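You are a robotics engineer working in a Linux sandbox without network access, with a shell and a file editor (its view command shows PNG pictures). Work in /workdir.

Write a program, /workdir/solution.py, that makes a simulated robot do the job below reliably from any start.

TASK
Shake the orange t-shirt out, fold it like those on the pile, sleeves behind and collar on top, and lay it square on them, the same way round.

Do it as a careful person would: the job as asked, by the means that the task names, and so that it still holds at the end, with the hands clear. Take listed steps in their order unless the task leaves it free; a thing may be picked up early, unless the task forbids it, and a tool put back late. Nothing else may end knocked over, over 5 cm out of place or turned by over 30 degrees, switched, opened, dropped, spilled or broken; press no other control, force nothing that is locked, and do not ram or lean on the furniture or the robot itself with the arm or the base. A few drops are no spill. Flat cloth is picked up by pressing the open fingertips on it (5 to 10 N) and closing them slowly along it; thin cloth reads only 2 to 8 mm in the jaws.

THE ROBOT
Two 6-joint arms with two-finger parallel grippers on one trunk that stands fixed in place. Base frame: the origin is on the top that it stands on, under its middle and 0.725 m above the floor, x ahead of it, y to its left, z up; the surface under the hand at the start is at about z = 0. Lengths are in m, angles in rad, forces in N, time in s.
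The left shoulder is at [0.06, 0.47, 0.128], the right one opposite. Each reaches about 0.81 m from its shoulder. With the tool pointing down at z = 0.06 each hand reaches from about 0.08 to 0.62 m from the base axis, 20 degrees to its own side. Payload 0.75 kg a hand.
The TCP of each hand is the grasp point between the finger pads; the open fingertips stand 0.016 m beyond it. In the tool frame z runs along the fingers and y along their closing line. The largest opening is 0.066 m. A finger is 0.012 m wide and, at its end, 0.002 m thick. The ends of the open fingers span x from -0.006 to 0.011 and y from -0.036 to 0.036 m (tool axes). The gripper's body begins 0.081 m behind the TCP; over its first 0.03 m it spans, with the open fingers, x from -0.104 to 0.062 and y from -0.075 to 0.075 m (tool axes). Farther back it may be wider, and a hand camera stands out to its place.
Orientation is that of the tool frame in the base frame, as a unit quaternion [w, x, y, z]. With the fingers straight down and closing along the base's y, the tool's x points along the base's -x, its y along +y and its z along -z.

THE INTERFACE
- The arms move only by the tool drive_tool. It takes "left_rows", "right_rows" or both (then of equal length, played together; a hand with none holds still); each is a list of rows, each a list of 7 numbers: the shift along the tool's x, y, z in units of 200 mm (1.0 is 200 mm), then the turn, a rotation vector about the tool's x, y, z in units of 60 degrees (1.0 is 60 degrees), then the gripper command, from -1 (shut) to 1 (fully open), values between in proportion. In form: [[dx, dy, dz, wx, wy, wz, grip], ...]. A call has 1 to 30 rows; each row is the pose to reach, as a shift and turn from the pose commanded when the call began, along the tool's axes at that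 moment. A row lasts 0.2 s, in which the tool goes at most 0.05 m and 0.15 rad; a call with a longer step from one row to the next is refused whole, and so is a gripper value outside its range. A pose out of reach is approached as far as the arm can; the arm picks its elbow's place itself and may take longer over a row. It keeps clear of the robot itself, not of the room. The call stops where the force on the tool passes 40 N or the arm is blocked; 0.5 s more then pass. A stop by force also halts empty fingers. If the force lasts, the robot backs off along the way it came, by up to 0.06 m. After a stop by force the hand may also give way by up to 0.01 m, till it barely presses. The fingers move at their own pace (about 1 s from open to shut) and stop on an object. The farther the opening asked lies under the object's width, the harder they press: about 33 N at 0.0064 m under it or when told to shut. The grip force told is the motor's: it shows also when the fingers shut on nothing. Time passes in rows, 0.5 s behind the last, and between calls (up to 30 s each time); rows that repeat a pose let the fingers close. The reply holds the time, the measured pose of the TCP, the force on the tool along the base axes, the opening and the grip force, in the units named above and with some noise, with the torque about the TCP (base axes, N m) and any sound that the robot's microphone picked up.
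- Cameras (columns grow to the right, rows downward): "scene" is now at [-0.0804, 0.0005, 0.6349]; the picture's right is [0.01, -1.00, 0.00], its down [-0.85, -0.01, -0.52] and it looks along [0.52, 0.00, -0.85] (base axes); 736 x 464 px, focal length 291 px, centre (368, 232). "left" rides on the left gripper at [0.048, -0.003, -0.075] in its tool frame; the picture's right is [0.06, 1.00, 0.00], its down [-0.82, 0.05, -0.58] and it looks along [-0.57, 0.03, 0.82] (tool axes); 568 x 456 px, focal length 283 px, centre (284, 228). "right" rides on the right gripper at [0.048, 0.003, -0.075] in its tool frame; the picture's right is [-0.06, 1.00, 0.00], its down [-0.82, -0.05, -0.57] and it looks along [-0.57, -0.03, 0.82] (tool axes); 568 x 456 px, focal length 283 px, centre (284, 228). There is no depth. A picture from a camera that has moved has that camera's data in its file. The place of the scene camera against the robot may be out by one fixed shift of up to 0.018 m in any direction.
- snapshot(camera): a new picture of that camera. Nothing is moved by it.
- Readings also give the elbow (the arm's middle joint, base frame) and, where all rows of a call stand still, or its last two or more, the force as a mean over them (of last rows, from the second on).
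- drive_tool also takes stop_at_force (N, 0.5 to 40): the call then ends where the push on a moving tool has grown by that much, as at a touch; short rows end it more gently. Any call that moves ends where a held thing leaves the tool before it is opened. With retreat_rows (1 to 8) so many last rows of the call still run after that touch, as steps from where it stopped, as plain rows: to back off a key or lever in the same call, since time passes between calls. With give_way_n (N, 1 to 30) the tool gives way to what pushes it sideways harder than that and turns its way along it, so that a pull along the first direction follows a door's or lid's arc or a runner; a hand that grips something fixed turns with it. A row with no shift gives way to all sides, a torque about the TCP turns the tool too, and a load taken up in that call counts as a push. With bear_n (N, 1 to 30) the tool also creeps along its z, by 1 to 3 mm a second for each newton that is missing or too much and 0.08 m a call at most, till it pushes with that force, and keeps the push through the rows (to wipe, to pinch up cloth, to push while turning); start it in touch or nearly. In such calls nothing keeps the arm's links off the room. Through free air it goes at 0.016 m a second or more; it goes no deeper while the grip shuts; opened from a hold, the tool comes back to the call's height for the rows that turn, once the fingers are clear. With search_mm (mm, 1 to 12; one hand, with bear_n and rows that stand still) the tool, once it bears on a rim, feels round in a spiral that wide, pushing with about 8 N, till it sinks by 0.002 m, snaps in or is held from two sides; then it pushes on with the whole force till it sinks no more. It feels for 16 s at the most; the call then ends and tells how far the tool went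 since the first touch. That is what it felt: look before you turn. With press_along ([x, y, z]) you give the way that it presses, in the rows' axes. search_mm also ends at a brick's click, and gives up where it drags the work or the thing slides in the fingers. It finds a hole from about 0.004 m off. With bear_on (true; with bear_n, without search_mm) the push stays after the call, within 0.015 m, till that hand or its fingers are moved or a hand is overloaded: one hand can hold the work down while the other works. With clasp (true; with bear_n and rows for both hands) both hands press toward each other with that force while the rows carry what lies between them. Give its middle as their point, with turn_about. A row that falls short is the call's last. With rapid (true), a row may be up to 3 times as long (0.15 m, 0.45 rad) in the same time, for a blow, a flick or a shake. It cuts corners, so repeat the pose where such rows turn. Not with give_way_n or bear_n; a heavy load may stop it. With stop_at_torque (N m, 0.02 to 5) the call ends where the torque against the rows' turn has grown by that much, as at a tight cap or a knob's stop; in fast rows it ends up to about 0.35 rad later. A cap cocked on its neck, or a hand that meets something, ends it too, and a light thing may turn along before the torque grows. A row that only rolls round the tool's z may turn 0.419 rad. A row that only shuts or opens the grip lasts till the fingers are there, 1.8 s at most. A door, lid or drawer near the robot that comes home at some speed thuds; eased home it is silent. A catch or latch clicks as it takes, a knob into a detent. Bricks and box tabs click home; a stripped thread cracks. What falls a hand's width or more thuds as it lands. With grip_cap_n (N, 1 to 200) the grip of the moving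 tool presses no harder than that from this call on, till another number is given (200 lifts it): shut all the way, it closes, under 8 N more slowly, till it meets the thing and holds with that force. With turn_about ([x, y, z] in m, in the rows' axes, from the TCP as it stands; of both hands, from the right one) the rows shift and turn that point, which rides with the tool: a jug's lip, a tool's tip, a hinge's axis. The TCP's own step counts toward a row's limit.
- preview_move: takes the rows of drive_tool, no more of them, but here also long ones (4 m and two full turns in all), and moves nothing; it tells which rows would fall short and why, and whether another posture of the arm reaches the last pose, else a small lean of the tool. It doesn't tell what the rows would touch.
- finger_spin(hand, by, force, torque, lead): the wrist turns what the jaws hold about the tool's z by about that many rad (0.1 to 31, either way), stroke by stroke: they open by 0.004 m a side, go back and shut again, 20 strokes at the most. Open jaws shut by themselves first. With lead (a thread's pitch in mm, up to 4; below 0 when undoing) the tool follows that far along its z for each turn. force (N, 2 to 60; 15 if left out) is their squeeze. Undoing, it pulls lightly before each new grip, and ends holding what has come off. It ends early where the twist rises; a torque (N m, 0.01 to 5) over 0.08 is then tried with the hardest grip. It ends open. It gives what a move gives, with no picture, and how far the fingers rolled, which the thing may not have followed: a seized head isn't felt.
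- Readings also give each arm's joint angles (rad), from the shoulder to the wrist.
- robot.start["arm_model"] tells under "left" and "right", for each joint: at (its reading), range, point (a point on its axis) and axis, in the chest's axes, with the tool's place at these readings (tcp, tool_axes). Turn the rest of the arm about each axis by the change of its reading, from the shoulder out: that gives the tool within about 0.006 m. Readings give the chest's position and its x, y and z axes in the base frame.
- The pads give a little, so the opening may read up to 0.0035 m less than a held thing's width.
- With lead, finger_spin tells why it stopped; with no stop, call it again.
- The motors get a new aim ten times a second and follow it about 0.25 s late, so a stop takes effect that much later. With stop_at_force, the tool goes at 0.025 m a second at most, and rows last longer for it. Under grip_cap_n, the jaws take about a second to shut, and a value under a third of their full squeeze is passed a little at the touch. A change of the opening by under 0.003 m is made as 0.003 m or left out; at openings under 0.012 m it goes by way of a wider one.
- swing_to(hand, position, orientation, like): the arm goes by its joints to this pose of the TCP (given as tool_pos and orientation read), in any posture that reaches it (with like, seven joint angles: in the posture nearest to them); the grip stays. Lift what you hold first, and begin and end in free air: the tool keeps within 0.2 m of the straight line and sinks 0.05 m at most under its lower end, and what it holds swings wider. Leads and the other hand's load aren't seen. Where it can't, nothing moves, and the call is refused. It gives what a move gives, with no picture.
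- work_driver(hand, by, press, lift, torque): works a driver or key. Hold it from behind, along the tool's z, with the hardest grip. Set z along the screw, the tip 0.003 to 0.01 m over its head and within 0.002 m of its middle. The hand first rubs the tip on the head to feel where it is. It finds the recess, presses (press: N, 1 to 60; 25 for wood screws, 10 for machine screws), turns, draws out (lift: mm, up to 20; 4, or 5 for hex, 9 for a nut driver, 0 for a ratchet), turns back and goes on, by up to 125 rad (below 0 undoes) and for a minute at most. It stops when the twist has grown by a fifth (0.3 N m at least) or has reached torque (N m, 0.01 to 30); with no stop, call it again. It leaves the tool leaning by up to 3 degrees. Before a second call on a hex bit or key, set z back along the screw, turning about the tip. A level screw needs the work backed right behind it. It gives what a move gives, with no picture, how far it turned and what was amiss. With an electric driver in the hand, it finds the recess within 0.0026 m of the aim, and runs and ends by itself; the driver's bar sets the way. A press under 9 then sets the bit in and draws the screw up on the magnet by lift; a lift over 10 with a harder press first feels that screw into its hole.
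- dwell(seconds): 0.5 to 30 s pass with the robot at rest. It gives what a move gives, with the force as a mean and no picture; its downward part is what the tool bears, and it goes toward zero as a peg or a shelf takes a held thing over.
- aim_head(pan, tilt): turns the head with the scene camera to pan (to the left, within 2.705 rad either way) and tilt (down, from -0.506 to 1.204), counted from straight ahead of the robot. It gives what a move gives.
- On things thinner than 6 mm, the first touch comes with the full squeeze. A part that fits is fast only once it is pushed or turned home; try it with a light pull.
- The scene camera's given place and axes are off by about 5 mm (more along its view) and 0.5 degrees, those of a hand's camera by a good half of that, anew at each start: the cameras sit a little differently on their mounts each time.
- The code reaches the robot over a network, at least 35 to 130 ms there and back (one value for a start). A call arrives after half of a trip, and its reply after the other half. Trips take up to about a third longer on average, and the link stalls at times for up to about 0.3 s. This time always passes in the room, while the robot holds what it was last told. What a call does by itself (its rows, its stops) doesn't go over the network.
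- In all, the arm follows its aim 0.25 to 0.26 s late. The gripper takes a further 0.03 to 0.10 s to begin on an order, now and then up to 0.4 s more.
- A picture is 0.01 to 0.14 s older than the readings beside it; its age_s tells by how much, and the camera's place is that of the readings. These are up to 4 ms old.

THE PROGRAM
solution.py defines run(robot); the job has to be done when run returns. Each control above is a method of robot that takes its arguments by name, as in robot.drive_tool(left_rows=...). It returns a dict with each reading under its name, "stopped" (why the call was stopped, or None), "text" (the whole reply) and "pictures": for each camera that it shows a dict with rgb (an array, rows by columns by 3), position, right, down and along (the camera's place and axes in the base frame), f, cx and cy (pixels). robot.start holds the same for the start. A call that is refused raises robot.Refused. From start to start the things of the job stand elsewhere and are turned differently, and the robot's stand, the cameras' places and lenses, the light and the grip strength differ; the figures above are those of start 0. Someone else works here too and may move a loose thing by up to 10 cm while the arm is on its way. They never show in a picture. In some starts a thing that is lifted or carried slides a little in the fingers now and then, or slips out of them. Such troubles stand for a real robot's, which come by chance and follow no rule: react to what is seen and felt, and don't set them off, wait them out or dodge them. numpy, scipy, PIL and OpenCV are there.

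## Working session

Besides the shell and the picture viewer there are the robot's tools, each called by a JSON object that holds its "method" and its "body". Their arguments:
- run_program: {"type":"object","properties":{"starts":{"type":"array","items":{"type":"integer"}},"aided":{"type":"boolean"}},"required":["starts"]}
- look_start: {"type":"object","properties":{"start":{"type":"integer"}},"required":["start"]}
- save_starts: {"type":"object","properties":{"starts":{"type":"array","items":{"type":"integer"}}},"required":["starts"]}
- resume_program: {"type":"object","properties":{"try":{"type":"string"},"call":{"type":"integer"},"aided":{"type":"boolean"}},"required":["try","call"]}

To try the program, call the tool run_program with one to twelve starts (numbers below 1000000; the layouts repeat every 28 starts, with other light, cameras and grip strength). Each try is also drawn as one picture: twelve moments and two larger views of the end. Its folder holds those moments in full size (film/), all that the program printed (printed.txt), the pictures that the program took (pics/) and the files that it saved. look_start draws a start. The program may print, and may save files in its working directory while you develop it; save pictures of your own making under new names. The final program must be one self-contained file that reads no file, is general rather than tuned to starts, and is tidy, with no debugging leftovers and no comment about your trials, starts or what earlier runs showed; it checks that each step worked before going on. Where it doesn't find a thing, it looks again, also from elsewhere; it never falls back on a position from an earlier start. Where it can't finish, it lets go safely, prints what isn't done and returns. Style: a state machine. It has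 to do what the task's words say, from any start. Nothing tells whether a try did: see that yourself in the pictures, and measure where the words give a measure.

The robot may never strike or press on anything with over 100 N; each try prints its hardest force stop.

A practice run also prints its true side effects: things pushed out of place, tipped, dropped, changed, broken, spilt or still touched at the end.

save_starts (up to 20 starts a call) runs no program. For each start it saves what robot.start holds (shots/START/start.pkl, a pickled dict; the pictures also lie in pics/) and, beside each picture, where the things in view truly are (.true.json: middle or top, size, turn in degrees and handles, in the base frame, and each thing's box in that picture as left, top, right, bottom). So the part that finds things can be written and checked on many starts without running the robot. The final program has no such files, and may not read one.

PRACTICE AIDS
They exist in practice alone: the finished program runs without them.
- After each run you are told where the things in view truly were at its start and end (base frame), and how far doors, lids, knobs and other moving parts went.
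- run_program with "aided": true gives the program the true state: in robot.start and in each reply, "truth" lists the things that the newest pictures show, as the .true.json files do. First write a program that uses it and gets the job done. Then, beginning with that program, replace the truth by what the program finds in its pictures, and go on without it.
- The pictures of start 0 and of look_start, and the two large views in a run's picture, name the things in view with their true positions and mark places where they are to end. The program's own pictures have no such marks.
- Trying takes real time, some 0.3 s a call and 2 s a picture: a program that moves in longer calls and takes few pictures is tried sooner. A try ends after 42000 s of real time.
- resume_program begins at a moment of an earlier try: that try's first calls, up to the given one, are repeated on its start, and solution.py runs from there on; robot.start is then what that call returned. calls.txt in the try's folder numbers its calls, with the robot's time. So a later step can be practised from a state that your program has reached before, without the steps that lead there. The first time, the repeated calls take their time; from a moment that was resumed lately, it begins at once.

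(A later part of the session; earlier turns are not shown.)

```bash
cd /workdir/dev; cat job.py
```

```text
# ---------------------------------------------------------------- the job

R = math.radians
FOLD = 0.093            # the side folds lie this far from the shirt's middle
FOLDED_LENGTH = 0.222
SLEEVE_SPAN = 0.445     # spans between the fingertips that leave the cloth just taut
DIAGONAL_SPAN = 0.395
HELD_LENGTH = 0.357
LAY_LINE = R(70)        # bearings of the line between the hands
FOLD_LINE = R(62)
STRIP_MIDDLE = np.array([0.177, -0.072])
ALIKE = (0.0, -math.pi)    # the twist that has both hands face the same way, so that they fit close together
PARKED = {h: pose_for(h, [0.2, SIDE[h] * 0.4, 0.24]) for h in HANDS}
MOST_TROUBLES = V.get('troubles', 6)


def far_tip(points, way, radius):
    """A spot just inside the cloth's farthest corner along a way."""
    if not len(points):
        raise Trouble('the shirt is not in view')
    tip = points[np.argmax(points @ way)]
    return points[np.linalg.norm(points - tip, axis=1) < radius].mean(0)


def pinch_pose(hand, xy, heading=None):
    return pose_for(hand, at(xy, TIP + 0.009), heading, level=True)


def abreast(frame, span, s, z, inward=(0.2, 0.25), lean=0.0):
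    """Both hands side by side across a frame, their jaws closing along it."""
    leans = np.outer(np.broadcast_to(lean, 2), direction(frame.yaw))
    return stretched(frame.xy(0, s), frame.yaw + math.pi / 2, np.clip(span, 0.11, 0.15), z, inward, leans, ALIKE)


class Job:
    """The state machine: each state does one step, checks it and returns the next state."""

    def __init__(self, robot):
        self.robot = robot
        self.arms = Arms(robot)
        self.camera_shift = None
        self.pile = None
        self.holder = V.get('first', 'left')
        self.front_up = False
        STRIP_MIDDLE[:] = V.get('middle', (0.177, -0.072))  #dev

    # ---- tools of the states

    def look(self):
        picture = self.robot.snapshot(camera='scene')['pictures']['scene']
        if self.camera_shift is None:
            self.camera_shift = camera_error(picture)
            log('CAM', self.camera_shift)  #dev
        return View(dict(picture, position=picture['position'] + self.camera_shift))

    def pile_gap(self, xy):
        beyond = abs(self.pile.frame.local(xy)) - (self.pile.width / 2, self.pile.length / 2)
        return np.linalg.norm(np.maximum(beyond, 0), axis=-1)

    def take(self, poses, opening=0.04, force=6.0):
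        """Pinches the cloth up at these poses and makes sure that each hand holds it."""
        arms = self.arms
        if any(self.pile_gap(q.p) < 0.022 for q in poses.values()):
            raise Trouble('the spot to pinch is too near the pile')
        arms.move(speed=0.45, opening=dict.fromkeys(poses, opening),
                  **{h: [arms.raised(h, 0.07 * (arms.pose[h].p[2] < 0.09)), q.moved(0.06 * UP)] for h, q in poses.items()})
        arms.move(speed=0.2, **poses)
        arms.pinch(list(poses), force)
        for hand, pose in poses.items():
            for _ in range(2):
                log('PINCH', hand, pose.p, arms.measured(hand).p, arms.width(hand))  #dev
                if not arms.holds(hand):
                    arms.move(speed=0.2, opening={hand: opening + 0.008}, **{hand: [pose.moved(0.02 * UP)] * 5 + [pose]})
                    arms.pinch([hand], 8.0)
                else: break  #dev
        self.expect_hold(*poses)

    def expect_hold(self, *hands):
        for hand in hands:
            if not self.arms.holds(hand):
                raise Trouble(f'the {hand} hand holds nothing')

    def let_go(self, *hands, opening=0.03, shift=(0.0, 0.0), to=PARKED):
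        arms = self.arms
        arms.move(speed=0.4, opening=dict.fromkeys(hands, opening), jaws_first=True,
                  **{h: [arms.raised(h, 0.012, shift), arms.raised(h, 0.1, shift), to[h]] for h in hands})

    def shake_out(self, poses, times, stroke=-0.1 * UP):
        """Lifts the shirt to these poses and shakes it."""
        rise = 0.11 * min(self.arms.pose[h].p[2] < 0.2 for h in poses)
        self.arms.move(speed=0.4, **through({h: self.arms.raised(h, rise) for h in poses}, poses))
        self.arms.shake(list(poses), stroke, times)
        self.expect_hold(*poses)

    def lay_away(self, span, twist=(0.0, 0.0)):
        """Shakes the shirt out and draws it away from the robot, so that its lower part lies flat."""
        def line(out, z, inward):
            middle = Frame(np.zeros(2), LAY_LINE).xy(out, 0.09)
            return stretched(middle, LAY_LINE, span, z, inward, twist=twist)

        self.shake_out(line(0.24, 0.44, 0.45), 2)
        self.peek('hangA')  #dev
        self.arms.move(speed=0.3, **line(0.085, 0.365, 0.45))
        self.arms.move(speed=0.24, **through(line(0.085, 0.325, 0.4), line(0.17, 0.275, 0.35),
                                             line(0.28, 0.19, 0.3), line(0.4, 0.09, 0.2)))
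        self.expect_hold(*HANDS)

    def find_shoulder(self, shape, yaw):
        """The near shoulder's pinch spot on the fold line; also notes which face is up."""
        shoulder = shape.match(SHOULDER_LINE, yaw, R(35))
        self.front_up = shape.shows_print(shoulder.frame)
        log('SHOULDER', shoulder.quality, math.degrees(shoulder.frame.yaw), shoulder.frame.origin, self.front_up)  #dev
        if shoulder.quality < 0.5:
            raise Trouble('no shoulder lies flat')
        way = direction(shoulder.frame.yaw)
        return shape.edge(shoulder.frame.xy(FOLD + 0.006, -0.12), way) - 0.026 * way, shoulder.frame

    def find_hem(self, shape, yaw, near):
        """The hem's pinch spot on the fold line."""
        corner = shape.match(CORNER_LINE, yaw, R(22), near=near, within=0.09)
        log('HEM', corner.quality, math.degrees(corner.frame.yaw), corner.frame.xy(HEM))  #dev
        if corner.quality < 0.8:
            raise Trouble('no corner of the hem lies flat')
        way = direction(corner.frame.yaw)
        return shape.edge(corner.frame.xy(FOLD, -0.35), -way) + 0.027 * way, corner.frame

    # ---- states

    def survey(self):
        self.arms.reading.update(self.robot.aim_head(pan=0.1, tilt=1.08))
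        self.pile = find_pile(self.look())
        if self.pile is None:
            raise Trouble('the pile is not in view')
        return self.pick_up

    def pick_up(self):
        """Takes the shirt by its middle, however it lies."""
        arms, hand = self.arms, self.holder
        middle = self.look().cloth_points(0.04).mean(0)
        arms.move(speed=0.55, opening={hand: 0.042}, **{hand: pose_for(hand, at(middle, 0.13)), OTHER[hand]: PARKED[OTHER[hand]]})
        arms.move(**{hand: pose_for(hand, at(middle, 0.058))})
        arms.set_jaws(0.0, hand)
        if not arms.holds(hand):
            self.take({hand: pinch_pose(hand, middle)})
        return self.find_tips

    def find_tips(self):
        """Twice lets the shirt hang, lays it out in a line and takes its far end with the free hand."""
        arms = self.arms
        for hand, height in ((self.holder, 0.42), (OTHER[self.holder], 0.58)):
            free, side = OTHER[hand], SIDE[hand]
            arms.move(speed=0.45, opening={free: 0.04}, jaws_first=True,
                      **{hand: [arms.raised(hand, 0.12), pose_for(hand, [0.21, -side * 0.04, height])],
                         free: [arms.raised(free, 0.1 * (arms.pose[free].p[2] < 0.15), (0.0, -0.08 * side)), PARKED[free]]})
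            arms.shake([hand], -0.12 * UP, 2)
            length = self.look().hanging_length(arms.measured(hand).p)
            log('LENGTH', length)  #dev
            if length == 0:
                arms.set_jaws(0.04, hand)
            self.expect_hold(hand)
            arms.move(speed=0.3, **{hand: [pose_for(hand, [0.21, -side * 0.06, min(height, length + 0.03)]),
                                           pose_for(hand, [0.21, side * 0.27, np.clip(length - 0.22, 0.06, height - 0.245)])]})
            self.take({free: pinch_pose(free, far_tip(self.look().cloth_points(), [0, -side], 0.03))})
        return self.spread

    def spread(self):
        """Shakes the shirt out between its two tips and lays it down to see what they are."""
        self.arms.move(speed=0.4, **stretched([0.3, 0.085], R(90), 0.44, 0.39, 0.6))
        self.arms.shake(HANDS, -0.12 * UP, 2)
        self.peek('hang2')  #dev
        self.arms.move(speed=0.3, **through(stretched([0.42, 0.125], R(95), 0.434, 0.327, 0.6),
                                            stretched([0.16, 0.085], R(91), 0.41, 0.115, 0.4),
                                            stretched([0.145, 0.085], R(89), 0.42, 0.025, 0.3)))
        self.expect_hold(*HANDS)
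        out, across = (self.look().cloth_points() - (0.145, 0.085)).T
        left, right = (np.max(out[abs(across - k) < 0.02], initial=0.0) for k in (0.105, -0.105))
        log('SPREAD', left, right)  #dev
        if min(left, right) > 0.235:
            return self.lay_by_sleeves
        return self.take_sleeve if left > right else self.take_collar

    def take_sleeve(self):
        """The right hand has a sleeve and the left the hem: the left changes to the other sleeve."""
        self.let_go('left', opening=0.035)
        cuff = far_tip(self.look().cloth_points(), direction(R(28)), 0.045)
        self.take({'left': pinch_pose('left', cuff, R(-75))})
        return self.lay_by_sleeves

    def take_collar(self):
        """The left hand has the sleeve: a new hold at the collar brings the tips the other way round."""
        self.let_go(*HANDS, opening=0.035)
        collar = Silhouette(self.look()).edge([0.145, 0.11], [1.0, 0.0]) - (0.03, 0.0)
        self.holder = 'right'
        self.take({'right': pinch_pose('right', collar)})
        return self.find_tips

    def lay_by_sleeves(self):
        """Lays the hem out flat; the left hand changes from its sleeve to the hem."""
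        span = min(SLEEVE_SPAN, self.arms.span() + 0.04)

        def line(out, z, inward):
            return stretched((0.41, 0.17) + out * direction(R(10)), R(100), span, z, inward)

        self.shake_out(line(-0.05, 0.41, 0.6), 2)
        self.arms.move(speed=0.3, **through(line(0.02, 0.325, 0.5), line(-0.09, 0.285, 0.4), line(-0.26, 0.165, 0.1)))
        self.expect_hold(*HANDS)
        self.arms.move(speed=0.45, opening={'left': 0.04}, jaws_first=True, left=pose_for('left', [0.14, 0.32, 0.28]))
        hem, frame = self.find_hem(Silhouette(self.look()), R(200), near=(0.31, 0.25))
        self.take({'left': pinch_pose('left', hem, frame.yaw - 2 * math.pi)})
        return self.lay_by_diagonal

    def lay_by_diagonal(self):
        """Lays the collar out flat; the right hand changes from its sleeve to the far shoulder."""
        span = min(DIAGONAL_SPAN, self.arms.span())
        twist = (R(-45), 0.0)
        middle = Frame(np.zeros(2), LAY_LINE).xy(0.24, 0.15)
        self.shake_out(stretched(middle, LAY_LINE, 0.61 * span, 0.42, (0.3, 0.7), twist=twist, rise=0.71 * span), 3)
        self.lay_away(span, twist)
        self.let_go('right', opening=0.04, to={'right': pose_for('right', [0.22, -0.28, 0.2], R(45))})
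        shoulder, frame = self.find_shoulder(Silhouette(self.look()), LAY_LINE + R(135))
        self.take({'right': pinch_pose('right', shoulder, frame.yaw - math.pi)})
        return self.fold_sides

    def fold_sides(self):
        """Held along one fold line, the shirt is laid there and back, which puts both sides under it."""
        back = direction(FOLD_LINE + math.pi / 2) * (1 if self.front_up else -1)

        def line(near, z, inward=0.3, lean=0.0, rise=0.0):
            leans = -lean * np.outer((V.get('tiltl', 0.7), 0.25), back)
            return stretched(STRIP_MIDDLE + near * back, FOLD_LINE, HELD_LENGTH, z, inward, leans, rise=rise)

        self.shake_out(stretched(STRIP_MIDDLE + (0.06, 0.06), FOLD_LINE, HELD_LENGTH, 0.44, 0.45), 3)
        turn = V.get('turnz', 0.2)
        self.arms.move(speed=0.3, **line(0.075, 0.365, 0.4))
        self.arms.move(speed=0.2, **through(line(0.075, 0.335, 0.4), line(0.02, 0.3), line(-0.06, turn + 0.048, rise=-0.005),
                                            line(-0.135, turn, rise=-0.008)))
        (n1, z1), (n2, z2) = V.get('down', ((0.0, 0.1), (0.05, 0.05)))
        self.arms.move(speed=0.2, **through(line(-0.07, turn - 0.03, lean=0.4), line(n1, z1, (0.1, 0.3), 0.9),
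                                            line(n2, z2, (0.1, 0.3), 1.0), line(V.get('end', 0.08), 0.02, (0.1, 0.3), 1.0)))
        self.expect_hold(*HANDS)
        self.let_go(*HANDS, opening=0.024, shift=0.018 * back)
        return self.turn_hem_under if 'tuck' in V else self.fold_in_half

    def turn_hem_under(self):
        """Takes the strip a little above its hem and draws it over the hem, which turns that under."""
        strip = Silhouette(self.look()).band(Frame(STRIP_MIDDLE, FOLD_LINE), 0.13)
        log('STRIP', strip.frame.origin, math.degrees(strip.frame.yaw), *strip[1:])  #dev
        self.strip = strip
        spot = Frame(strip.frame.xy(0, strip.length / 2 - V['tuck']), strip.frame.yaw)
        span = strip.width - 0.05
        self.take(abreast(spot, span, 0.0, 0.012), 0.056)
        self.arms.move(speed=0.2, **through(*(abreast(spot, span, s, z) for s, z in V['roll'])))
        self.expect_hold(*HANDS)
        self.let_go(*HANDS, shift=0.01 * direction(spot.yaw))
        return self.fold_in_half

    def fold_in_half(self):
        """Takes the strip at its middle and draws it on over its own hem."""
        shape = Silhouette(self.look())
        if 'tuck' in V:
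            strip = shape.band(Frame(self.strip.frame.xy(0, 0.04), self.strip.frame.yaw), 0.1)
        else:
            strip = self.strip = shape.band(Frame(STRIP_MIDDLE, FOLD_LINE), 0.13)
        log('STRIP', strip.frame.origin, math.degrees(strip.frame.yaw), *strip[1:])  #dev
        spot = Frame(strip.frame.xy(0, (self.strip.length - strip.length) / 2 + V['mid']), strip.frame.yaw)
        span = strip.width - 0.05
        self.take(abreast(spot, span, 0.0, 0.012), 0.056)
        self.arms.move(speed=0.2, **through(*(abreast(spot, span, s, z) for s, z in V['peel'])))
        self.expect_hold(*HANDS)
        self.let_go(*HANDS, shift=0.01 * direction(spot.yaw))
        self.packet = Frame(spot.xy(0, V['peel'][-1][0] - 0.09), spot.yaw)
        self.attempt = 0
        return self.take_packet

    def take_packet(self):
        """Takes shoulders and hem together, and lifts them a little to see that no layer stays behind."""
        view = self.look()
        self.pile = find_pile(view) or self.pile
        shape = Silhouette(view, 0.006)
        packet = shape.band(self.packet, 0.06)
        way = direction(packet.frame.yaw)
        outside, tilt, opening, force = V['grab'][self.attempt]
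        self.span = span = np.clip(packet.width - 0.055, 0.115, 0.14)
        right, left = (shape.edge(packet.frame.xy(k * span / 2, 0), -way) for k in (1, -1))
        log('PACKET', packet.frame.origin, math.degrees(packet.frame.yaw), *packet[1:], packet.frame.local(left), packet.frame.local(right), [packet.frame.local(q).round(3).tolist() for q in self.robot.shirt()['own_corners'] + [self.robot.shirt()['neck']]])  #dev
        spot = Frame((left + right) / 2 + (opening / 2 - outside) * way, bearing(left - right) - math.pi / 2)
        self.bite = opening - outside
        self.take(abreast(spot, span, 0.0, 0.016, (0.4, 0.2), tilt), opening, force)
        self.arms.move(speed=0.2, **through(abreast(spot, span, 0.015, 0.05, (0.4, 0.2), tilt), abreast(spot, span, 0.08, 0.11, (0.4, 0.2), tilt)))
        shape = Silhouette(self.look())
        left_behind = [np.mean(shape.depth(spot.xy([(t, s) for t in np.linspace(0.02, 0.08, 7) * k for s in (-0.02, -0.01, 0.0, 0.01)])) > 0) for k in (-1, 1)]
        heights = [q[2] for q in self.robot.shirt()['own_corners'][:2]]  #dev
        log('LIFT', left_behind, heights, [self.arms.width(h) for h in HANDS])  #dev
        if min(heights) > 0.05:
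            return self.lay_on_pile
        self.arms.move(speed=0.2, **through(abreast(spot, span, 0.05, 0.06, (0.4, 0.2), tilt), abreast(spot, span, 0.012, 0.024, (0.4, 0.2), tilt)))
        self.let_go(*HANDS, opening=0.028, shift=-0.025 * way)
        self.attempt += 1
        if self.attempt == len(V['grab']):
            raise Trouble('the hem stays behind')
        return self.take_packet

    def lay_on_pile(self):
        """Lets the fold hang and drapes the shirt over the pile, from its far end to its near one."""
        pile = Frame(self.pile.frame.xy(0, -0.003), self.pile.frame.yaw + R(1))

        def over(s, z, lean=0.0):
            return abreast(pile, self.span, s, z, (0.68, -0.15), (lean, min(lean, 0.45)))

        self.arms.move(speed=0.2, **{h: self.arms.raised(h, 0.15, 0.03 * direction(pile.yaw)) for h in HANDS})
        self.peek('hangP')  #dev
        self.arms.move(speed=0.24, **through(over(0.11, 0.27), over(0.12, 0.235)))
        self.peek('ready')  #dev
        lean, last = V.get('lean3', 0.3), -0.107 + self.bite
        self.arms.move(speed=0.16, **through(over(last + 0.16, 0.2), over(last + 0.105, 0.16, 0.3 * lean), over(last + 0.045, 0.11, 0.7 * lean),
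                                             over(last, 0.064, lean)))
        self.peek('placed')  #dev
        self.let_go(*HANDS, opening=0.028, shift=-0.03 * direction(pile.yaw))
        self.peek('end')  #dev
        return None

    def recover(self):
        """Goes on from whatever hold is left, or picks the shirt up anew."""
        holding = [h for h in HANDS if self.arms.holds(h)]
        if holding:
            self.holder = holding[-1]
            return self.find_tips
        self.let_go(*HANDS, opening=0.04)
        self.holder = 'left'
        return self.pick_up

    def peek(self, tag): log('TAG', tag); self.robot.snapshot(camera='scene')  #dev


def run(robot):
    robot = dev_start(robot)  #dev
    job = Job(robot)
    robot.arms = job.arms  #dev
    state, troubles = job.survey, 0
    while state:
        log('STATE', state.__name__)  #dev
        try:
            state = state()
        except (Trouble, robot.Refused) as trouble:
            print(f'{state.__name__}: {trouble}')
            log('TROUBLE', trouble); job.peek('trouble')  #dev
            troubles += 1
            state = job.recover if troubles <= V.get('troubles', 1) and job.arms.reading['clock'] < 110 else None
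```

```bash
cd /workdir/dev; cat lib.py
```

```text
import math
from collections import namedtuple

import cv2
import numpy as np
from scipy.ndimage import binary_fill_holes, map_coordinates
from scipy.optimize import least_squares
from scipy.spatial.transform import Rotation

HANDS = ('left', 'right')
OTHER = {'left': 'right', 'right': 'left'}
SIDE = {'left': 1.0, 'right': -1.0}
SHOULDER = {'left': np.array([0.06, 0.47, 0.128]), 'right': np.array([0.06, -0.47, 0.128])}
WRIST_TO_TCP = 0.2
WRIST_REACH = 0.58
TIP = 0.016
FULL_OPENING = 0.066
DOWN = Rotation.from_matrix(np.diag([-1.0, 1.0, -1.0]))
UP = np.array([0.0, 0.0, 1.0])


class Trouble(Exception):
    """A step did not work; the state machine lets go and looks again."""


def unit(v):
    return np.asarray(v, float) / max(np.linalg.norm(v), 1e-9)


def direction(angle):
    return np.array([math.cos(angle), math.sin(angle)])


def bearing(v):
    return math.atan2(v[1], v[0])


def wrap(angle, period=2 * math.pi):
    return (angle + period / 2) % period - period / 2


def at(xy, z):
    return np.array([xy[0], xy[1], z], float)


# ---------------------------------------------------------------- arms

class Pose(namedtuple('Pose', 'p heading lean')):
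    """TCP place, heading of the hand (across its closing line) and lean of the fingers."""

    def rotation(self):
        return (Rotation.from_rotvec([self.lean[1], -self.lean[0], 0.0])
                * Rotation.from_euler('z', self.heading) * DOWN)

    def wrist(self):
        return self.p - WRIST_TO_TCP * self.rotation().apply(UP)

    def moved(self, shift):
        return Pose(self.p + shift, self.heading, self.lean)

    def blend(self, other, t):
        return Pose(*(a + t * (b - a) for a, b in zip(self, other)))

    @staticmethod
    def of(p, rotation, near):
        z = rotation.apply(UP)
        lean = unit(z[:2]) * math.acos(np.clip(-z[2], -1, 1))
        twist = Rotation.from_rotvec([lean[1], -lean[0], 0.0]).inv() * rotation * DOWN.inv()
        return Pose(np.array(p, float), near + wrap(twist.as_rotvec()[2] - near), lean)


def outward(hand, p):
    return bearing(np.asarray(p)[:2] - SHOULDER[hand][:2])


def nearest_heading(hand, p, line):
    """The heading along a line that asks the least turn of the wrist."""
    return outward(hand, p) + wrap(line - outward(hand, p), math.pi)


def pose_for(hand, p, heading=None, level=False, least=0.0, lean=(0.0, 0.0)):
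    """The most upright pose that reaches p; with level, both fingertips are equally high."""
    p = np.asarray(p, float)
    radial = outward(hand, p)
    heading = radial if heading is None else heading
    way = direction(nearest_heading(hand, p, heading) if level else radial)
    leans = lean + np.arange(least, 1.6, 0.02)[:, None] * way
    angles = np.linalg.norm(leans, axis=1, keepdims=True)
    wrists = p - WRIST_TO_TCP * np.hstack([leans * np.sinc(angles / math.pi), -np.cos(angles)])
    spans = np.linalg.norm(wrists - SHOULDER[hand], axis=1)
    return Pose(p, heading, leans[np.argmax(spans <= max(WRIST_REACH, spans.min()))])


def tips_at(hand, point, heading, lean):
    """The pose that puts the fingertips at a point."""
    pose = pose_for(hand, point + TIP * UP, heading, lean=lean)
    return pose_for(hand, point - TIP * pose.rotation().apply(UP), heading, lean=lean)


def stretched(middle, line, span, z, inward=0.3, lean=(0.0, 0.0), twist=(0.0, 0.0), rise=0.0):
    """Both hands facing each other on a line; its bearing and its rise run from the right hand to the left."""
    way = direction(line)
    headings = np.add((line - math.pi, line), twist)
    return {h: tips_at(h, at(middle, z) + SIDE[h] / 2 * at(span * way, rise), heading, tilt - SIDE[h] * bow * way)
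            for h, heading, bow, tilt in zip(HANDS, headings, np.broadcast_to(inward, 2), np.broadcast_to(lean, (2, 2)))}


def through(*steps):
    return {h: [step[h] for step in steps] for h in steps[0]}


# Balls (x, y, z, radius) in the tool frame that together enclose a hand.
HAND_BALLS = np.array([(0, 0, -0.005, 0.02), (0, 0, -0.045, 0.035), (0, 0.043, -0.1, 0.034), (0, -0.043, -0.1, 0.034),
                       (-0.078, 0, -0.12, 0.034), (0.045, 0, -0.08, 0.02), (0, 0, -0.15, 0.04), (0, 0, -0.2, 0.04)])
LINK = 0.303
POST_RADIUS = 0.025


def hull(hand, pose):
    """The centres and radii of balls that enclose a hand and its forearm."""
    reach = pose.wrist() - SHOULDER[hand]
    rise = unit(np.cross(np.cross(reach, UP), reach)) * math.sqrt(max(LINK ** 2 - reach @ reach / 4, 0.0))
    forearm = np.linspace(SHOULDER[hand] + reach / 2 + rise, pose.wrist(), 6)
    centres = np.vstack([pose.p + pose.rotation().apply(HAND_BALLS[:, :3]), forearm])
    return centres, np.append(HAND_BALLS[:, 3], np.full(len(forearm), 0.04))


def clearance(poses):
    """The least gap between the two arms, and between either and the camera's post."""
    (a, ra), (b, rb) = (hull(h, poses[h]) for h in HANDS)
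    between = np.linalg.norm(a[:, None] - b, axis=2) - ra[:, None] - rb
    post = np.linalg.norm(np.vstack([a, b])[:, :2], axis=1) - np.append(ra, rb) - POST_RADIUS
    return min(between.min(), post.min())


def grip_value(opening):
    return float(np.clip(2 * opening / FULL_OPENING - 1, -1, 1))


class Arms:
    """Moves the hands through absolute poses by keeping track of the commanded ones."""

    def __init__(self, robot):
        self.robot = robot
        self.reading = dict(robot.start)
        self.pose = {h: self.measured(h) for h in HANDS}
        self.opening = {h: FULL_OPENING if self.width(h) > 0.03 else 0.0 for h in HANDS}

    def measured(self, hand):
        w, x, y, z = self.reading[hand + '_orientation']
        p = self.reading[hand + '_tool_pos']
        return Pose.of(p, Rotation.from_quat([x, y, z, w]), outward(hand, p))

    def width(self, hand):
        return self.reading[hand + '_width']

    def holds(self, hand):
        return self.opening[hand] == 0 and 0.001 <= self.width(hand) < 0.03

    def span(self):
        """The distance between the fingertips of the two hands."""
        left, right = (q.p + TIP * q.rotation().apply(UP) for q in self.pose.values())
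        return np.linalg.norm(left - right)

    def raised(self, hand, by, shift=(0.0, 0.0)):
        pose = self.pose[hand]
        return pose_for(hand, pose.p + at(shift, by), pose.heading, lean=pose.lean)

    def call(self, rows, **options):
        """One drive_tool call; rows maps a hand to its (pose, opening) list."""
        arguments = {}
        for hand, path in rows.items():
            origin, back = self.pose[hand].p, self.pose[hand].rotation().inv()
            arguments[hand + '_rows'] = [
                [*map(float, back.apply(q.p - origin) / 0.2),
                 *map(float, (back * q.rotation()).as_rotvec() / (math.pi / 3)), grip_value(opening)]
                for q, opening in path]
        reply = self.robot.drive_tool(**arguments, **options)
        self.reading.update(reply)
        for hand, path in rows.items():
            self.pose[hand], self.opening[hand] = path[-1]
            now = self.measured(hand)
            if reply['stopped']:
                self.pose[hand] = now
            elif 'bear_n' in options:
                self.pose[hand] = Pose(now.p - 0.004 * UP, *self.pose[hand][1:])
            elif np.linalg.norm(now.p - self.pose[hand].p) > 0.025:
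                self.pose[hand] = now
        return reply['stopped']

    def move(self, speed=0.24, opening=None, jaws_first=False, **routes):
        """Takes each named hand through its poses; both pass their n-th pose together."""
        routes = {h: list(r) if isinstance(r, list) else [r] for h, r in routes.items()}
        count = max(map(len, routes.values()))
        routes = {h: r + r[-1:] * (count - len(r)) for h, r in routes.items()}
        opening = {h: (opening or {}).get(h, self.opening[h]) for h in routes}
        step = 0.2 * speed
        turn = min(0.42, max(0.14, 3.3 * step))
        rapid = step > 0.049
        if not rapid:
            turn = 0.14
        rows, last = {h: [(self.pose[h], opening[h])] * jaws_first for h in routes}, dict(self.pose)
        for k in range(count):
            n = max(max(np.linalg.norm(r[k].p - last[h].p) / step,
                        (abs(r[k].heading - last[h].heading) + np.linalg.norm(r[k].lean - last[h].lean)) / turn)
                    for h, r in routes.items())
            n = max(1, math.ceil(n))
            for h, r in routes.items():
                rows[h] += [(last[h].blend(r[k], (i + 1) / n), opening[h]) for i in range(n)]
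                last[h] = r[k]
        total = len(next(iter(rows.values())))
        gaps = [clearance({**self.pose, **{h: r[i][0] for h, r in rows.items()}}) for i in range(total)]
        if min(gaps) < min(0.004, clearance(self.pose) - 0.002):
            log('GAPS', np.array(gaps))  #dev
            raise Trouble('no room for the hand')
        for i in range(0, total, 30):
            stop = self.call({h: r[i:i + 30] for h, r in rows.items()}, **({'rapid': True} if rapid else {}))
            if stop:
                raise Trouble(stop)

    def set_jaws(self, opening, *hands):
        for _ in range(3):
            if not self.call({h: [(self.pose[h], opening)] for h in hands}):
                break

    def shake(self, hands, stroke, times):
        rows = {}
        for h in hands:
            rest = self.pose[h]
            rows[h] = [(q, 0.0) for q in [rest.moved(stroke), rest] * times + [rest]]
        stop = self.call(rows, rapid=True)
        if stop:
            raise Trouble(stop)

    def pinch(self, hands, force=6.0):
        """Presses the open fingertips on the cloth under them and closes them slowly."""
        opening = self.opening[hands[0]]
        down = unit(sum(self.pose[h].rotation().inv().apply(-UP) for h in hands)).tolist()
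        openings = [opening] * 4 + list(np.linspace(opening, 0, 5))
        aims = {h: self.pose[h].moved(at(self.pose[h].p - self.measured(h).p, 0.0)) for h in hands}
        if self.call({h: [(aims[h], k) for k in openings] for h in hands}, bear_n=force, press_along=down):
            self.set_jaws(0.0, *hands)


# ---------------------------------------------------------------- pictures

MAP_STEP = 0.002
MAP_X = (-0.25, 0.8)
MAP_Y = (-0.6, 0.6)


def project(picture, points):
    d = np.asarray(points, float) - picture['position']
    depth = np.maximum(d @ picture['along'], 1e-6)
    return np.stack([picture['cx'] - 0.5 + picture['f'] * (d @ picture['right']) / depth,
                     picture['cy'] - 0.5 + picture['f'] * (d @ picture['down']) / depth], -1)


def sample(image, picture, points):
    uv = np.clip(project(picture, points), -1e4, 1e4).astype(np.float32)
    return cv2.remap(image, uv[..., 0], uv[..., 1], cv2.INTER_LINEAR)


def map_points(z):
    xs, ys = np.arange(*MAP_X, MAP_STEP), np.arange(*MAP_Y, MAP_STEP)
    return np.stack(np.broadcast_arrays(xs[:, None], ys[None, :], z), -1)


def cell_to_xy(rows, columns):
    return np.stack([MAP_X[0] + MAP_STEP * np.asarray(rows), MAP_Y[0] + MAP_STEP * np.asarray(columns)], -1)


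class View:
    """A picture with its colours balanced on the table top."""

    def __init__(self, picture):
        self.picture = picture
        rgb = picture['rgb'].astype(np.float32)
        near = sample(rgb, picture, map_points(0.0)[150:330:4, 170:430:4]).reshape(-1, 3)
        grey = near[(near.max(1) < 1.45 * near.min(1))]
        grey = grey[grey.sum(1) > np.median(grey.sum(1))] if len(grey) > 20 else np.full((1, 3), 140.0)
        self.rgb = rgb / np.median(grey, 0).astype(np.float32)
        r, g, b = cv2.split(cv2.GaussianBlur(self.rgb, (0, 0), 0.6))
        self.orange = (r - g) / (r + g + b + 0.12)
        self.teal = (g - r) / (r + g + b + 0.12)

    def cloth_mask(self, z=0.004):
        mask = (sample(self.orange, self.picture, map_points(z)) > 0.11).astype(np.uint8)
        mask = cv2.morphologyEx(mask, cv2.MORPH_OPEN, np.ones((2, 2), np.uint8))
        _, labels, stats, _ = cv2.connectedComponentsWithStats(mask)
        keep = stats[:, cv2.CC_STAT_AREA] > 120
        keep[0] = False
        return keep[labels].astype(np.uint8)

    def cloth_points(self, z=0.004):
        return cell_to_xy(*np.nonzero(self.cloth_mask(z)))

    def hanging_length(self, p):
        """How far the cloth hangs below the point p; 0 if nothing hangs there."""
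        zs = np.arange(min(p[2] - 0.06, 0.42), -0.02, -0.005)
        across = np.arange(-0.08, 0.08, 0.004)
        sheet = np.stack(np.broadcast_arrays(p[0], p[1] + across[None, :], zs[:, None]), -1)
        filled = (sample(self.orange, self.picture, sheet) > 0.11).any(1)
        if not filled[:8].any():
            return 0.0
        gaps = np.nonzero(~filled & (np.arange(len(zs)) > np.argmax(filled)))[0]
        return p[2] - (zs[gaps[0]] if len(gaps) else 0.0)
```

```bash
cd /workdir/dev; cat see.py fitting.py harness.py ids.py variants.py build.sh
```

```text
class Frame(namedtuple('Frame', 'origin yaw')):
    """Axes on the table: s runs along yaw, t to the right of it."""

    def axes(self):
        return np.array([direction(self.yaw - math.pi / 2), direction(self.yaw)])

    def xy(self, *ts):
        return self.origin + np.asarray(ts[0] if len(ts) == 1 else ts, float) @ self.axes()

    def local(self, xy):
        return (np.asarray(xy)[..., :2] - self.origin) @ self.axes().T


def along_line(corners, step):
    """Points and left-hand normals along a polygonal line."""
    points, normals = [], []
    for a, b in zip(np.asarray(corners, float), np.asarray(corners, float)[1:]):
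        n = max(1, round(np.linalg.norm(b - a) / step))
        points += [a + (b - a) * (i + 0.5) / n for i in range(n)]
        normals += [unit([a[1] - b[1], b[0] - a[0]])] * n
    return np.array(points), np.array(normals)


FOOT_EDGE = np.array([(0.168, 0.48), (0.168, 0.441), (0.103, 0.376), (0.016, 0.376), (-0.028, 0.422)])
POST_EDGE = [np.array([0.004, 0.0]) + 0.0545 * direction(a) for a in np.radians(np.arange(130, -131, -10))]


def camera_error(picture):
    """The shift of the scene camera that puts the robot's own feet and post where they belong."""
    lines = [along_line(line, 0.008) for line in (FOOT_EDGE, FOOT_EDGE[::-1] * [1, -1], POST_EDGE)]
    points, normals = (np.vstack(part) for part in zip(*lines))
    shade = np.log(cv2.GaussianBlur(picture['rgb'].astype(np.float32).mean(2), (0, 0), 0.6) + 10)
    best = np.zeros(3)
    for span, step in ((0.027, 0.003), (0.004, 0.001)):
        steps = np.arange(-span, span + 1e-6, step)
        shifts = best + np.stack(np.meshgrid(steps, steps, steps), -1).reshape(-1, 3)
        outer, inner = (sample(shade, picture, np.pad(points + k * normals, ((0, 0), (0, 1))) - shifts[:, None])
                        for k in (0.003, -0.003))
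        score = np.tanh((outer - inner) / 0.6).mean(1) - 40 * shifts[:, 2] ** 2
        best = shifts[np.argmax(score)]
    return best


PILE_HEIGHT = 0.042
Pile = namedtuple('Pile', 'frame width length')


def find_pile(view):
    """The top shirt of the pile, its frame pointing away from the collar; None if it is not seen whole."""
    mask = (sample(view.teal, view.picture, map_points(0.9 * PILE_HEIGHT)) > 0.09).astype(np.uint8)
    mask = cv2.morphologyEx(mask, cv2.MORPH_OPEN, np.ones((5, 5), np.uint8))
    for contour in cv2.findContours(mask, cv2.RETR_EXTERNAL, cv2.CHAIN_APPROX_NONE)[0]:
        if not 0.03 < cv2.contourArea(contour) * MAP_STEP ** 2 < 0.06:
            continue
        edge = cell_to_xy(contour[:, 0, 1], contour[:, 0, 0])

        def box(yaw):
            return np.percentile(Frame(np.zeros(2), yaw).local(edge), [5, 95], axis=0)

        yaw = min(np.radians(np.arange(0, 90, 0.5)), key=lambda a: np.prod(np.diff(box(a), axis=0)))
        if np.diff(np.diff(box(yaw), axis=0)[0]) < 0:
            yaw += math.pi / 2
        low, high = box(yaw)
        frame = Frame(Frame(np.zeros(2), yaw).xy((low + high) / 2), yaw)
        t, s = frame.local(edge).T
        middle = abs(t) < 0.02
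        if s[middle & (s > 0)].mean() < -s[middle & (s < 0)].mean():
            frame = Frame(frame.origin, wrap(yaw + math.pi))
        return Pile(frame, *(high - low))
    return None


# The shirt's outline lying flat, as (t, s): t across it, s toward the collar, which ends at s = 0.
NECK, COLLAR, SEAM = (0.0, -0.014), (0.056, 0.0), (0.147, -0.044)
CUFF, CUFF_END, ARMPIT, HEM = (0.258, -0.113), (0.202, -0.19), (0.158, -0.179), (0.153, -0.424)
NECK_LINE = [(-COLLAR[0], 0.0), (-0.035, -0.011), NECK, (0.035, -0.011), COLLAR]
SHOULDER_LINE = NECK_LINE[2:] + [SEAM, CUFF, CUFF_END, ARMPIT, (0.156, -0.24)]
CORNER_LINE = [(0.155, -0.32), HEM, (-0.02, HEM[1])]
YOKE_LINE = [(-0.085, -0.014)] + NECK_LINE + [(0.085, -0.014)]

Match = namedtuple('Match', 'frame quality')
Band = namedtuple('Band', 'frame width length ragged')


class Silhouette:
    """The shirt's shape on the table, seen from above."""

    def __init__(self, view, z=0.004):
        self.plain = view.cloth_mask(z)
        self.mask = binary_fill_holes(self.plain).astype(np.uint8)
        inner, outer = (cv2.distanceTransform(m, cv2.DIST_L2, 5) for m in (self.mask, 1 - self.mask))
        self.field = cv2.GaussianBlur(np.where(self.mask, inner - 0.5, 0.5 - outer) * MAP_STEP, (0, 0), 0.8)
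        self.points = cell_to_xy(*np.nonzero(self.mask))

    def depth(self, xy):
        """How far inside the cloth these points lie; negative outside."""
        cells = (np.asarray(xy, float) - (MAP_X[0], MAP_Y[0])) / MAP_STEP
        return map_coordinates(self.field, cells.reshape(-1, 2).T, order=1, mode='nearest').reshape(cells.shape[:-1])

    def edge(self, start, way):
        """The last point of cloth on a ray."""
        ray = np.asarray(start) + np.arange(0, 0.5, 0.001)[:, None] * unit(way)
        inside = np.nonzero(self.depth(ray) > 0)[0]
        if not len(inside):
            raise Trouble('the cloth is not where its outline says')
        return ray[inside[-1]]

    def band(self, guess, half):
        """The cloth as a straight band, measured from half before to half behind the origin of a rough frame."""
        stations = np.linspace(-half, half, 9)
        sides = np.array([[guess.local(self.edge(guess.xy(0, s), k * guess.axes()[0]))[0] for k in (-1, 1)]
                          for s in stations])
        slope, offset = np.polyfit(stations, sides.mean(1), 1)
        frame = Frame(guess.xy(offset, 0), guess.yaw - slope)
        width = np.median(np.diff(sides))
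        t, s = frame.local(self.points).T
        low, high = np.percentile(s, [0.3, 99.7])
        return Band(Frame(frame.xy(0, (low + high) / 2), frame.yaw), width, high - low, abs(t).max() - width / 2)

    def shows_print(self, frame):
        """Whether the print of the shirt's front shows on its chest."""
        t, s = frame.local(cell_to_xy(*np.nonzero(self.mask > self.plain))).T
        return np.sum((abs(t) < 0.06) & (abs(s + 0.15) < 0.08)) * MAP_STEP ** 2 > 3e-4

    def match(self, line, yaw, spread, near=None, within=0.06):
        """The best place for a clockwise stretch of outline whose middle lies near a point, if one is given."""
        points, normals = along_line(line, 0.006)
        middle = points.mean(0)
        coarse = cv2.GaussianBlur(self.mask.astype(np.float32), (0, 0), 1.5)[::2, ::2]
        cells = cell_to_xy(*(2 * np.indices(coarse.shape)))
        allowed = np.ones(coarse.shape) if near is None else np.linalg.norm(cells - near, axis=-1) < within
        size = int(np.linalg.norm(points - middle, axis=1).max() / (2 * MAP_STEP)) + 5
        best = (-1.0, None, None)
        for angle in yaw + np.linspace(-spread, spread, 2 * int(spread / 0.06) + 1):
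            kernel = np.zeros((2 * size + 1, 2 * size + 1), np.float32)
            for offset in (-0.009, -0.004, 0.004, 0.009):
                spots = Frame(np.zeros(2), angle).xy(points - middle + offset * normals) / (2 * MAP_STEP)
                np.add.at(kernel, tuple(np.round(spots).astype(int).T + size), -np.sign(offset))
            score = cv2.filter2D(coarse, -1, kernel, borderType=cv2.BORDER_CONSTANT) * allowed
            k = np.unravel_index(np.argmax(score), score.shape)
            if score[k] > best[0]:
                best = (score[k], cells[k], angle)

        def misfit(q):
            return self.depth(Frame(q[:2], q[2]).xy(points - middle))

        q = least_squares(misfit, [*best[1], best[2]], loss='cauchy', f_scale=0.003, x_scale=[1, 1, 8],
                          diff_step=None, max_nfev=25).x
        frame = Frame(Frame(q[:2], q[2]).xy(-middle), q[2])
        inner, outer = (self.depth(frame.xy(points + k * normals)) for k in (-0.006, 0.006))
        return Match(frame, float(np.mean((inner > 0) & (outer < 0))))

import pickle as _pk, time as _t
_LOG=open('log.txt','w'); V={}; CUR={'state':'','tag':None,'k':0}
def log(*a):
    if a[0]=='STATE': CUR.update(state=a[1],k=0)
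    if a[0]=='TAG': CUR['tag']=a[1]; return
    print(*[np.round(x,3) if isinstance(x,(np.ndarray,float,np.floating)) else x for x in a],file=_LOG); _LOG.flush()
class Spy:
    def __init__(s,robot):
        s.r=robot; s.start=robot.start; s.Refused=robot.Refused; s.n=0; s.rec=[]; s.truth=robot.start.get('truth'); s.arms=None; s.t0=_t.time()
    def shirt(s):
        T=[x for x in (s.truth or []) if 'orange' in x['name']]
        return T[0] if T else None
    def __getattr__(s,name):
        def f(**kw):
            if name=='snapshot':
                tag=CUR['tag']; CUR['tag']=None
                if not tag: tag=CUR['state']+(str(CUR['k']) if CUR['k'] else ''); CUR['k']+=1
                CUR['last']=tag; log('LOOK',tag)
            cmd={h:(q.p.copy(),q.rotation().as_quat()) for h,q in s.arms.pose.items()} if s.arms else None
            rep=getattr(s.r,name)(**kw); s.n+=1
            if rep.get('truth'): s.truth=rep['truth']
            s.rec.append((name,kw,cmd,{k:v for k,v in rep.items() if k not in('pictures','text')}))
            if name=='snapshot':
                _pk.dump(s.rec,open('rec.pkl','wb')); T=s.shirt()
                log(f'  #{s.n} snap',kw['camera'],*([T['own_corners'],T['neck'],T['lies_open']] if T else []))
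            elif name=='drive_tool':
                hs=[h for h in HANDS if h+'_rows' in kw]
                log(f'  #{s.n} t={rep["clock"]} ({_t.time()-s.t0:.0f}s) n={len(kw[hs[0]+"_rows"])}',*[k for k in kw if 'rows' not in k and k!='press_along'],*[f'| {h[0]} {np.round(rep[h+"_tool_pos"],3).tolist()} F{rep[h+"_force"]} w{rep[h+"_width"]}' for h in hs],rep['stopped'] or '')
            return rep
        return f
def dev_start(robot):
    V.clear(); V.update(variant(start_id(robot))); log('VARIANT',V)
    return Spy(robot)
IDS={0: [0.3348, 0.3858, 0.3, -0.4705], 1: [0.3162, 0.4204, 0.2932, -0.4114], 2: [0.2607, 0.3864, 0.3002, -0.4698], 3: [0.3218, 0.3705, 0.3004, -0.4696], 4: [0.3367, 0.4742, 0.3003, -0.4701], 5: [0.2766, 0.3146, 0.2932, -0.4118], 6: [0.3072, 0.3771, 0.2931, -0.4114], 7: [0.2504, 0.3364, 0.2932, -0.4116], 8: [0.2974, 0.3705, 0.3002, -0.4693], 9: [0.3227, 0.4957, 0.3003, -0.4697], 10: [0.3268, 0.4486, 0.293, -0.4118], 11: [0.3253, 0.4488, 0.2934, -0.4118], 12: [0.2862, 0.4403, 0.3003, -0.4695], 13: [0.3512, 0.4587, 0.2929, -0.4114], 14: [0.3593, 0.4638, 0.3006, -0.4699], 15: [0.3702, 0.428, 0.3006, -0.4705], 16: [0.2763, 0.3517, 0.3001, -0.4706], 17: [0.2765, 0.3551, 0.3006, -0.4688], 18: [0.2754, 0.4204, 0.3003, -0.4707], 19: [0.3133, 0.4843, 0.2931, -0.4116], 20: [0.2832, 0.3732, 0.3001, -0.4699], 21: [0.2606, 0.3285, 0.2932, -0.4114], 22: [0.2795, 0.428, 0.3004, -0.4702], 23: [0.2862, 0.3067, 0.3002, -0.4701], 24: [0.3411, 0.438, 0.2932, -0.4118], 25: [0.3831, 0.4622, 0.2933, -0.4117], 26: [0.355, 0.4297, 0.3002, -0.4692], 27: [0.2902, 0.3399, 0.3004, -0.4697]}
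def start_id(robot):
    v=np.array(list(robot.start['left_tool_pos'][:2])+list(robot.start['right_tool_pos'][:2]))
    return min(IDS,key=lambda k:np.abs(v-IDS[k]).sum())

def variant(s):
    v=dict(troubles=0,turnz=[0.19,0.2][s%2],tiltl=0.35,down=((-0.02,0.09),(0.025,0.042)),mid=[-0.002,-0.008,-0.014][s%3],lean3=[0.15,0.5][s//2%2])
    if s<8:
        v.update(tuck=[0.085,0.1][s//2%2],roll=[[(-0.02,0.075),(0.02,0.06),(0.05,0.028)],[(-0.025,0.09),(0.02,0.07),(0.06,0.028)]][s//2%2],
                 peel=[[(0.025,0.055),(0.09,0.1),(0.17,0.09),(0.235,0.028)],[(0.03,0.05),(0.08,0.075),(0.19,0.07),(0.235,0.028)]][s//4])
    else:
        h=[0.15,0.17][s//2%2]
        v.update(middle=(0.205,-0.056),peel=[(-0.02,0.09),(-0.05,h),(0.075,h),(0.16,0.085),(0.25,0.05),(0.29,0.028)])
    A,B,C,D=(0.008,0.2,0.056,7.0),(-0.004,0.08,0.056,7.0),(0.004,0.15,0.064,9.0),(0.008,0.3,0.05,6.0)
    v['grab']=[[A,B],[B,A],[C,B],[D,C]][s%4]
    return v
cd /workdir/dev; cat lib.py see.py fitting.py harness.py ids.py variants.py job.py > ../solution.py
```

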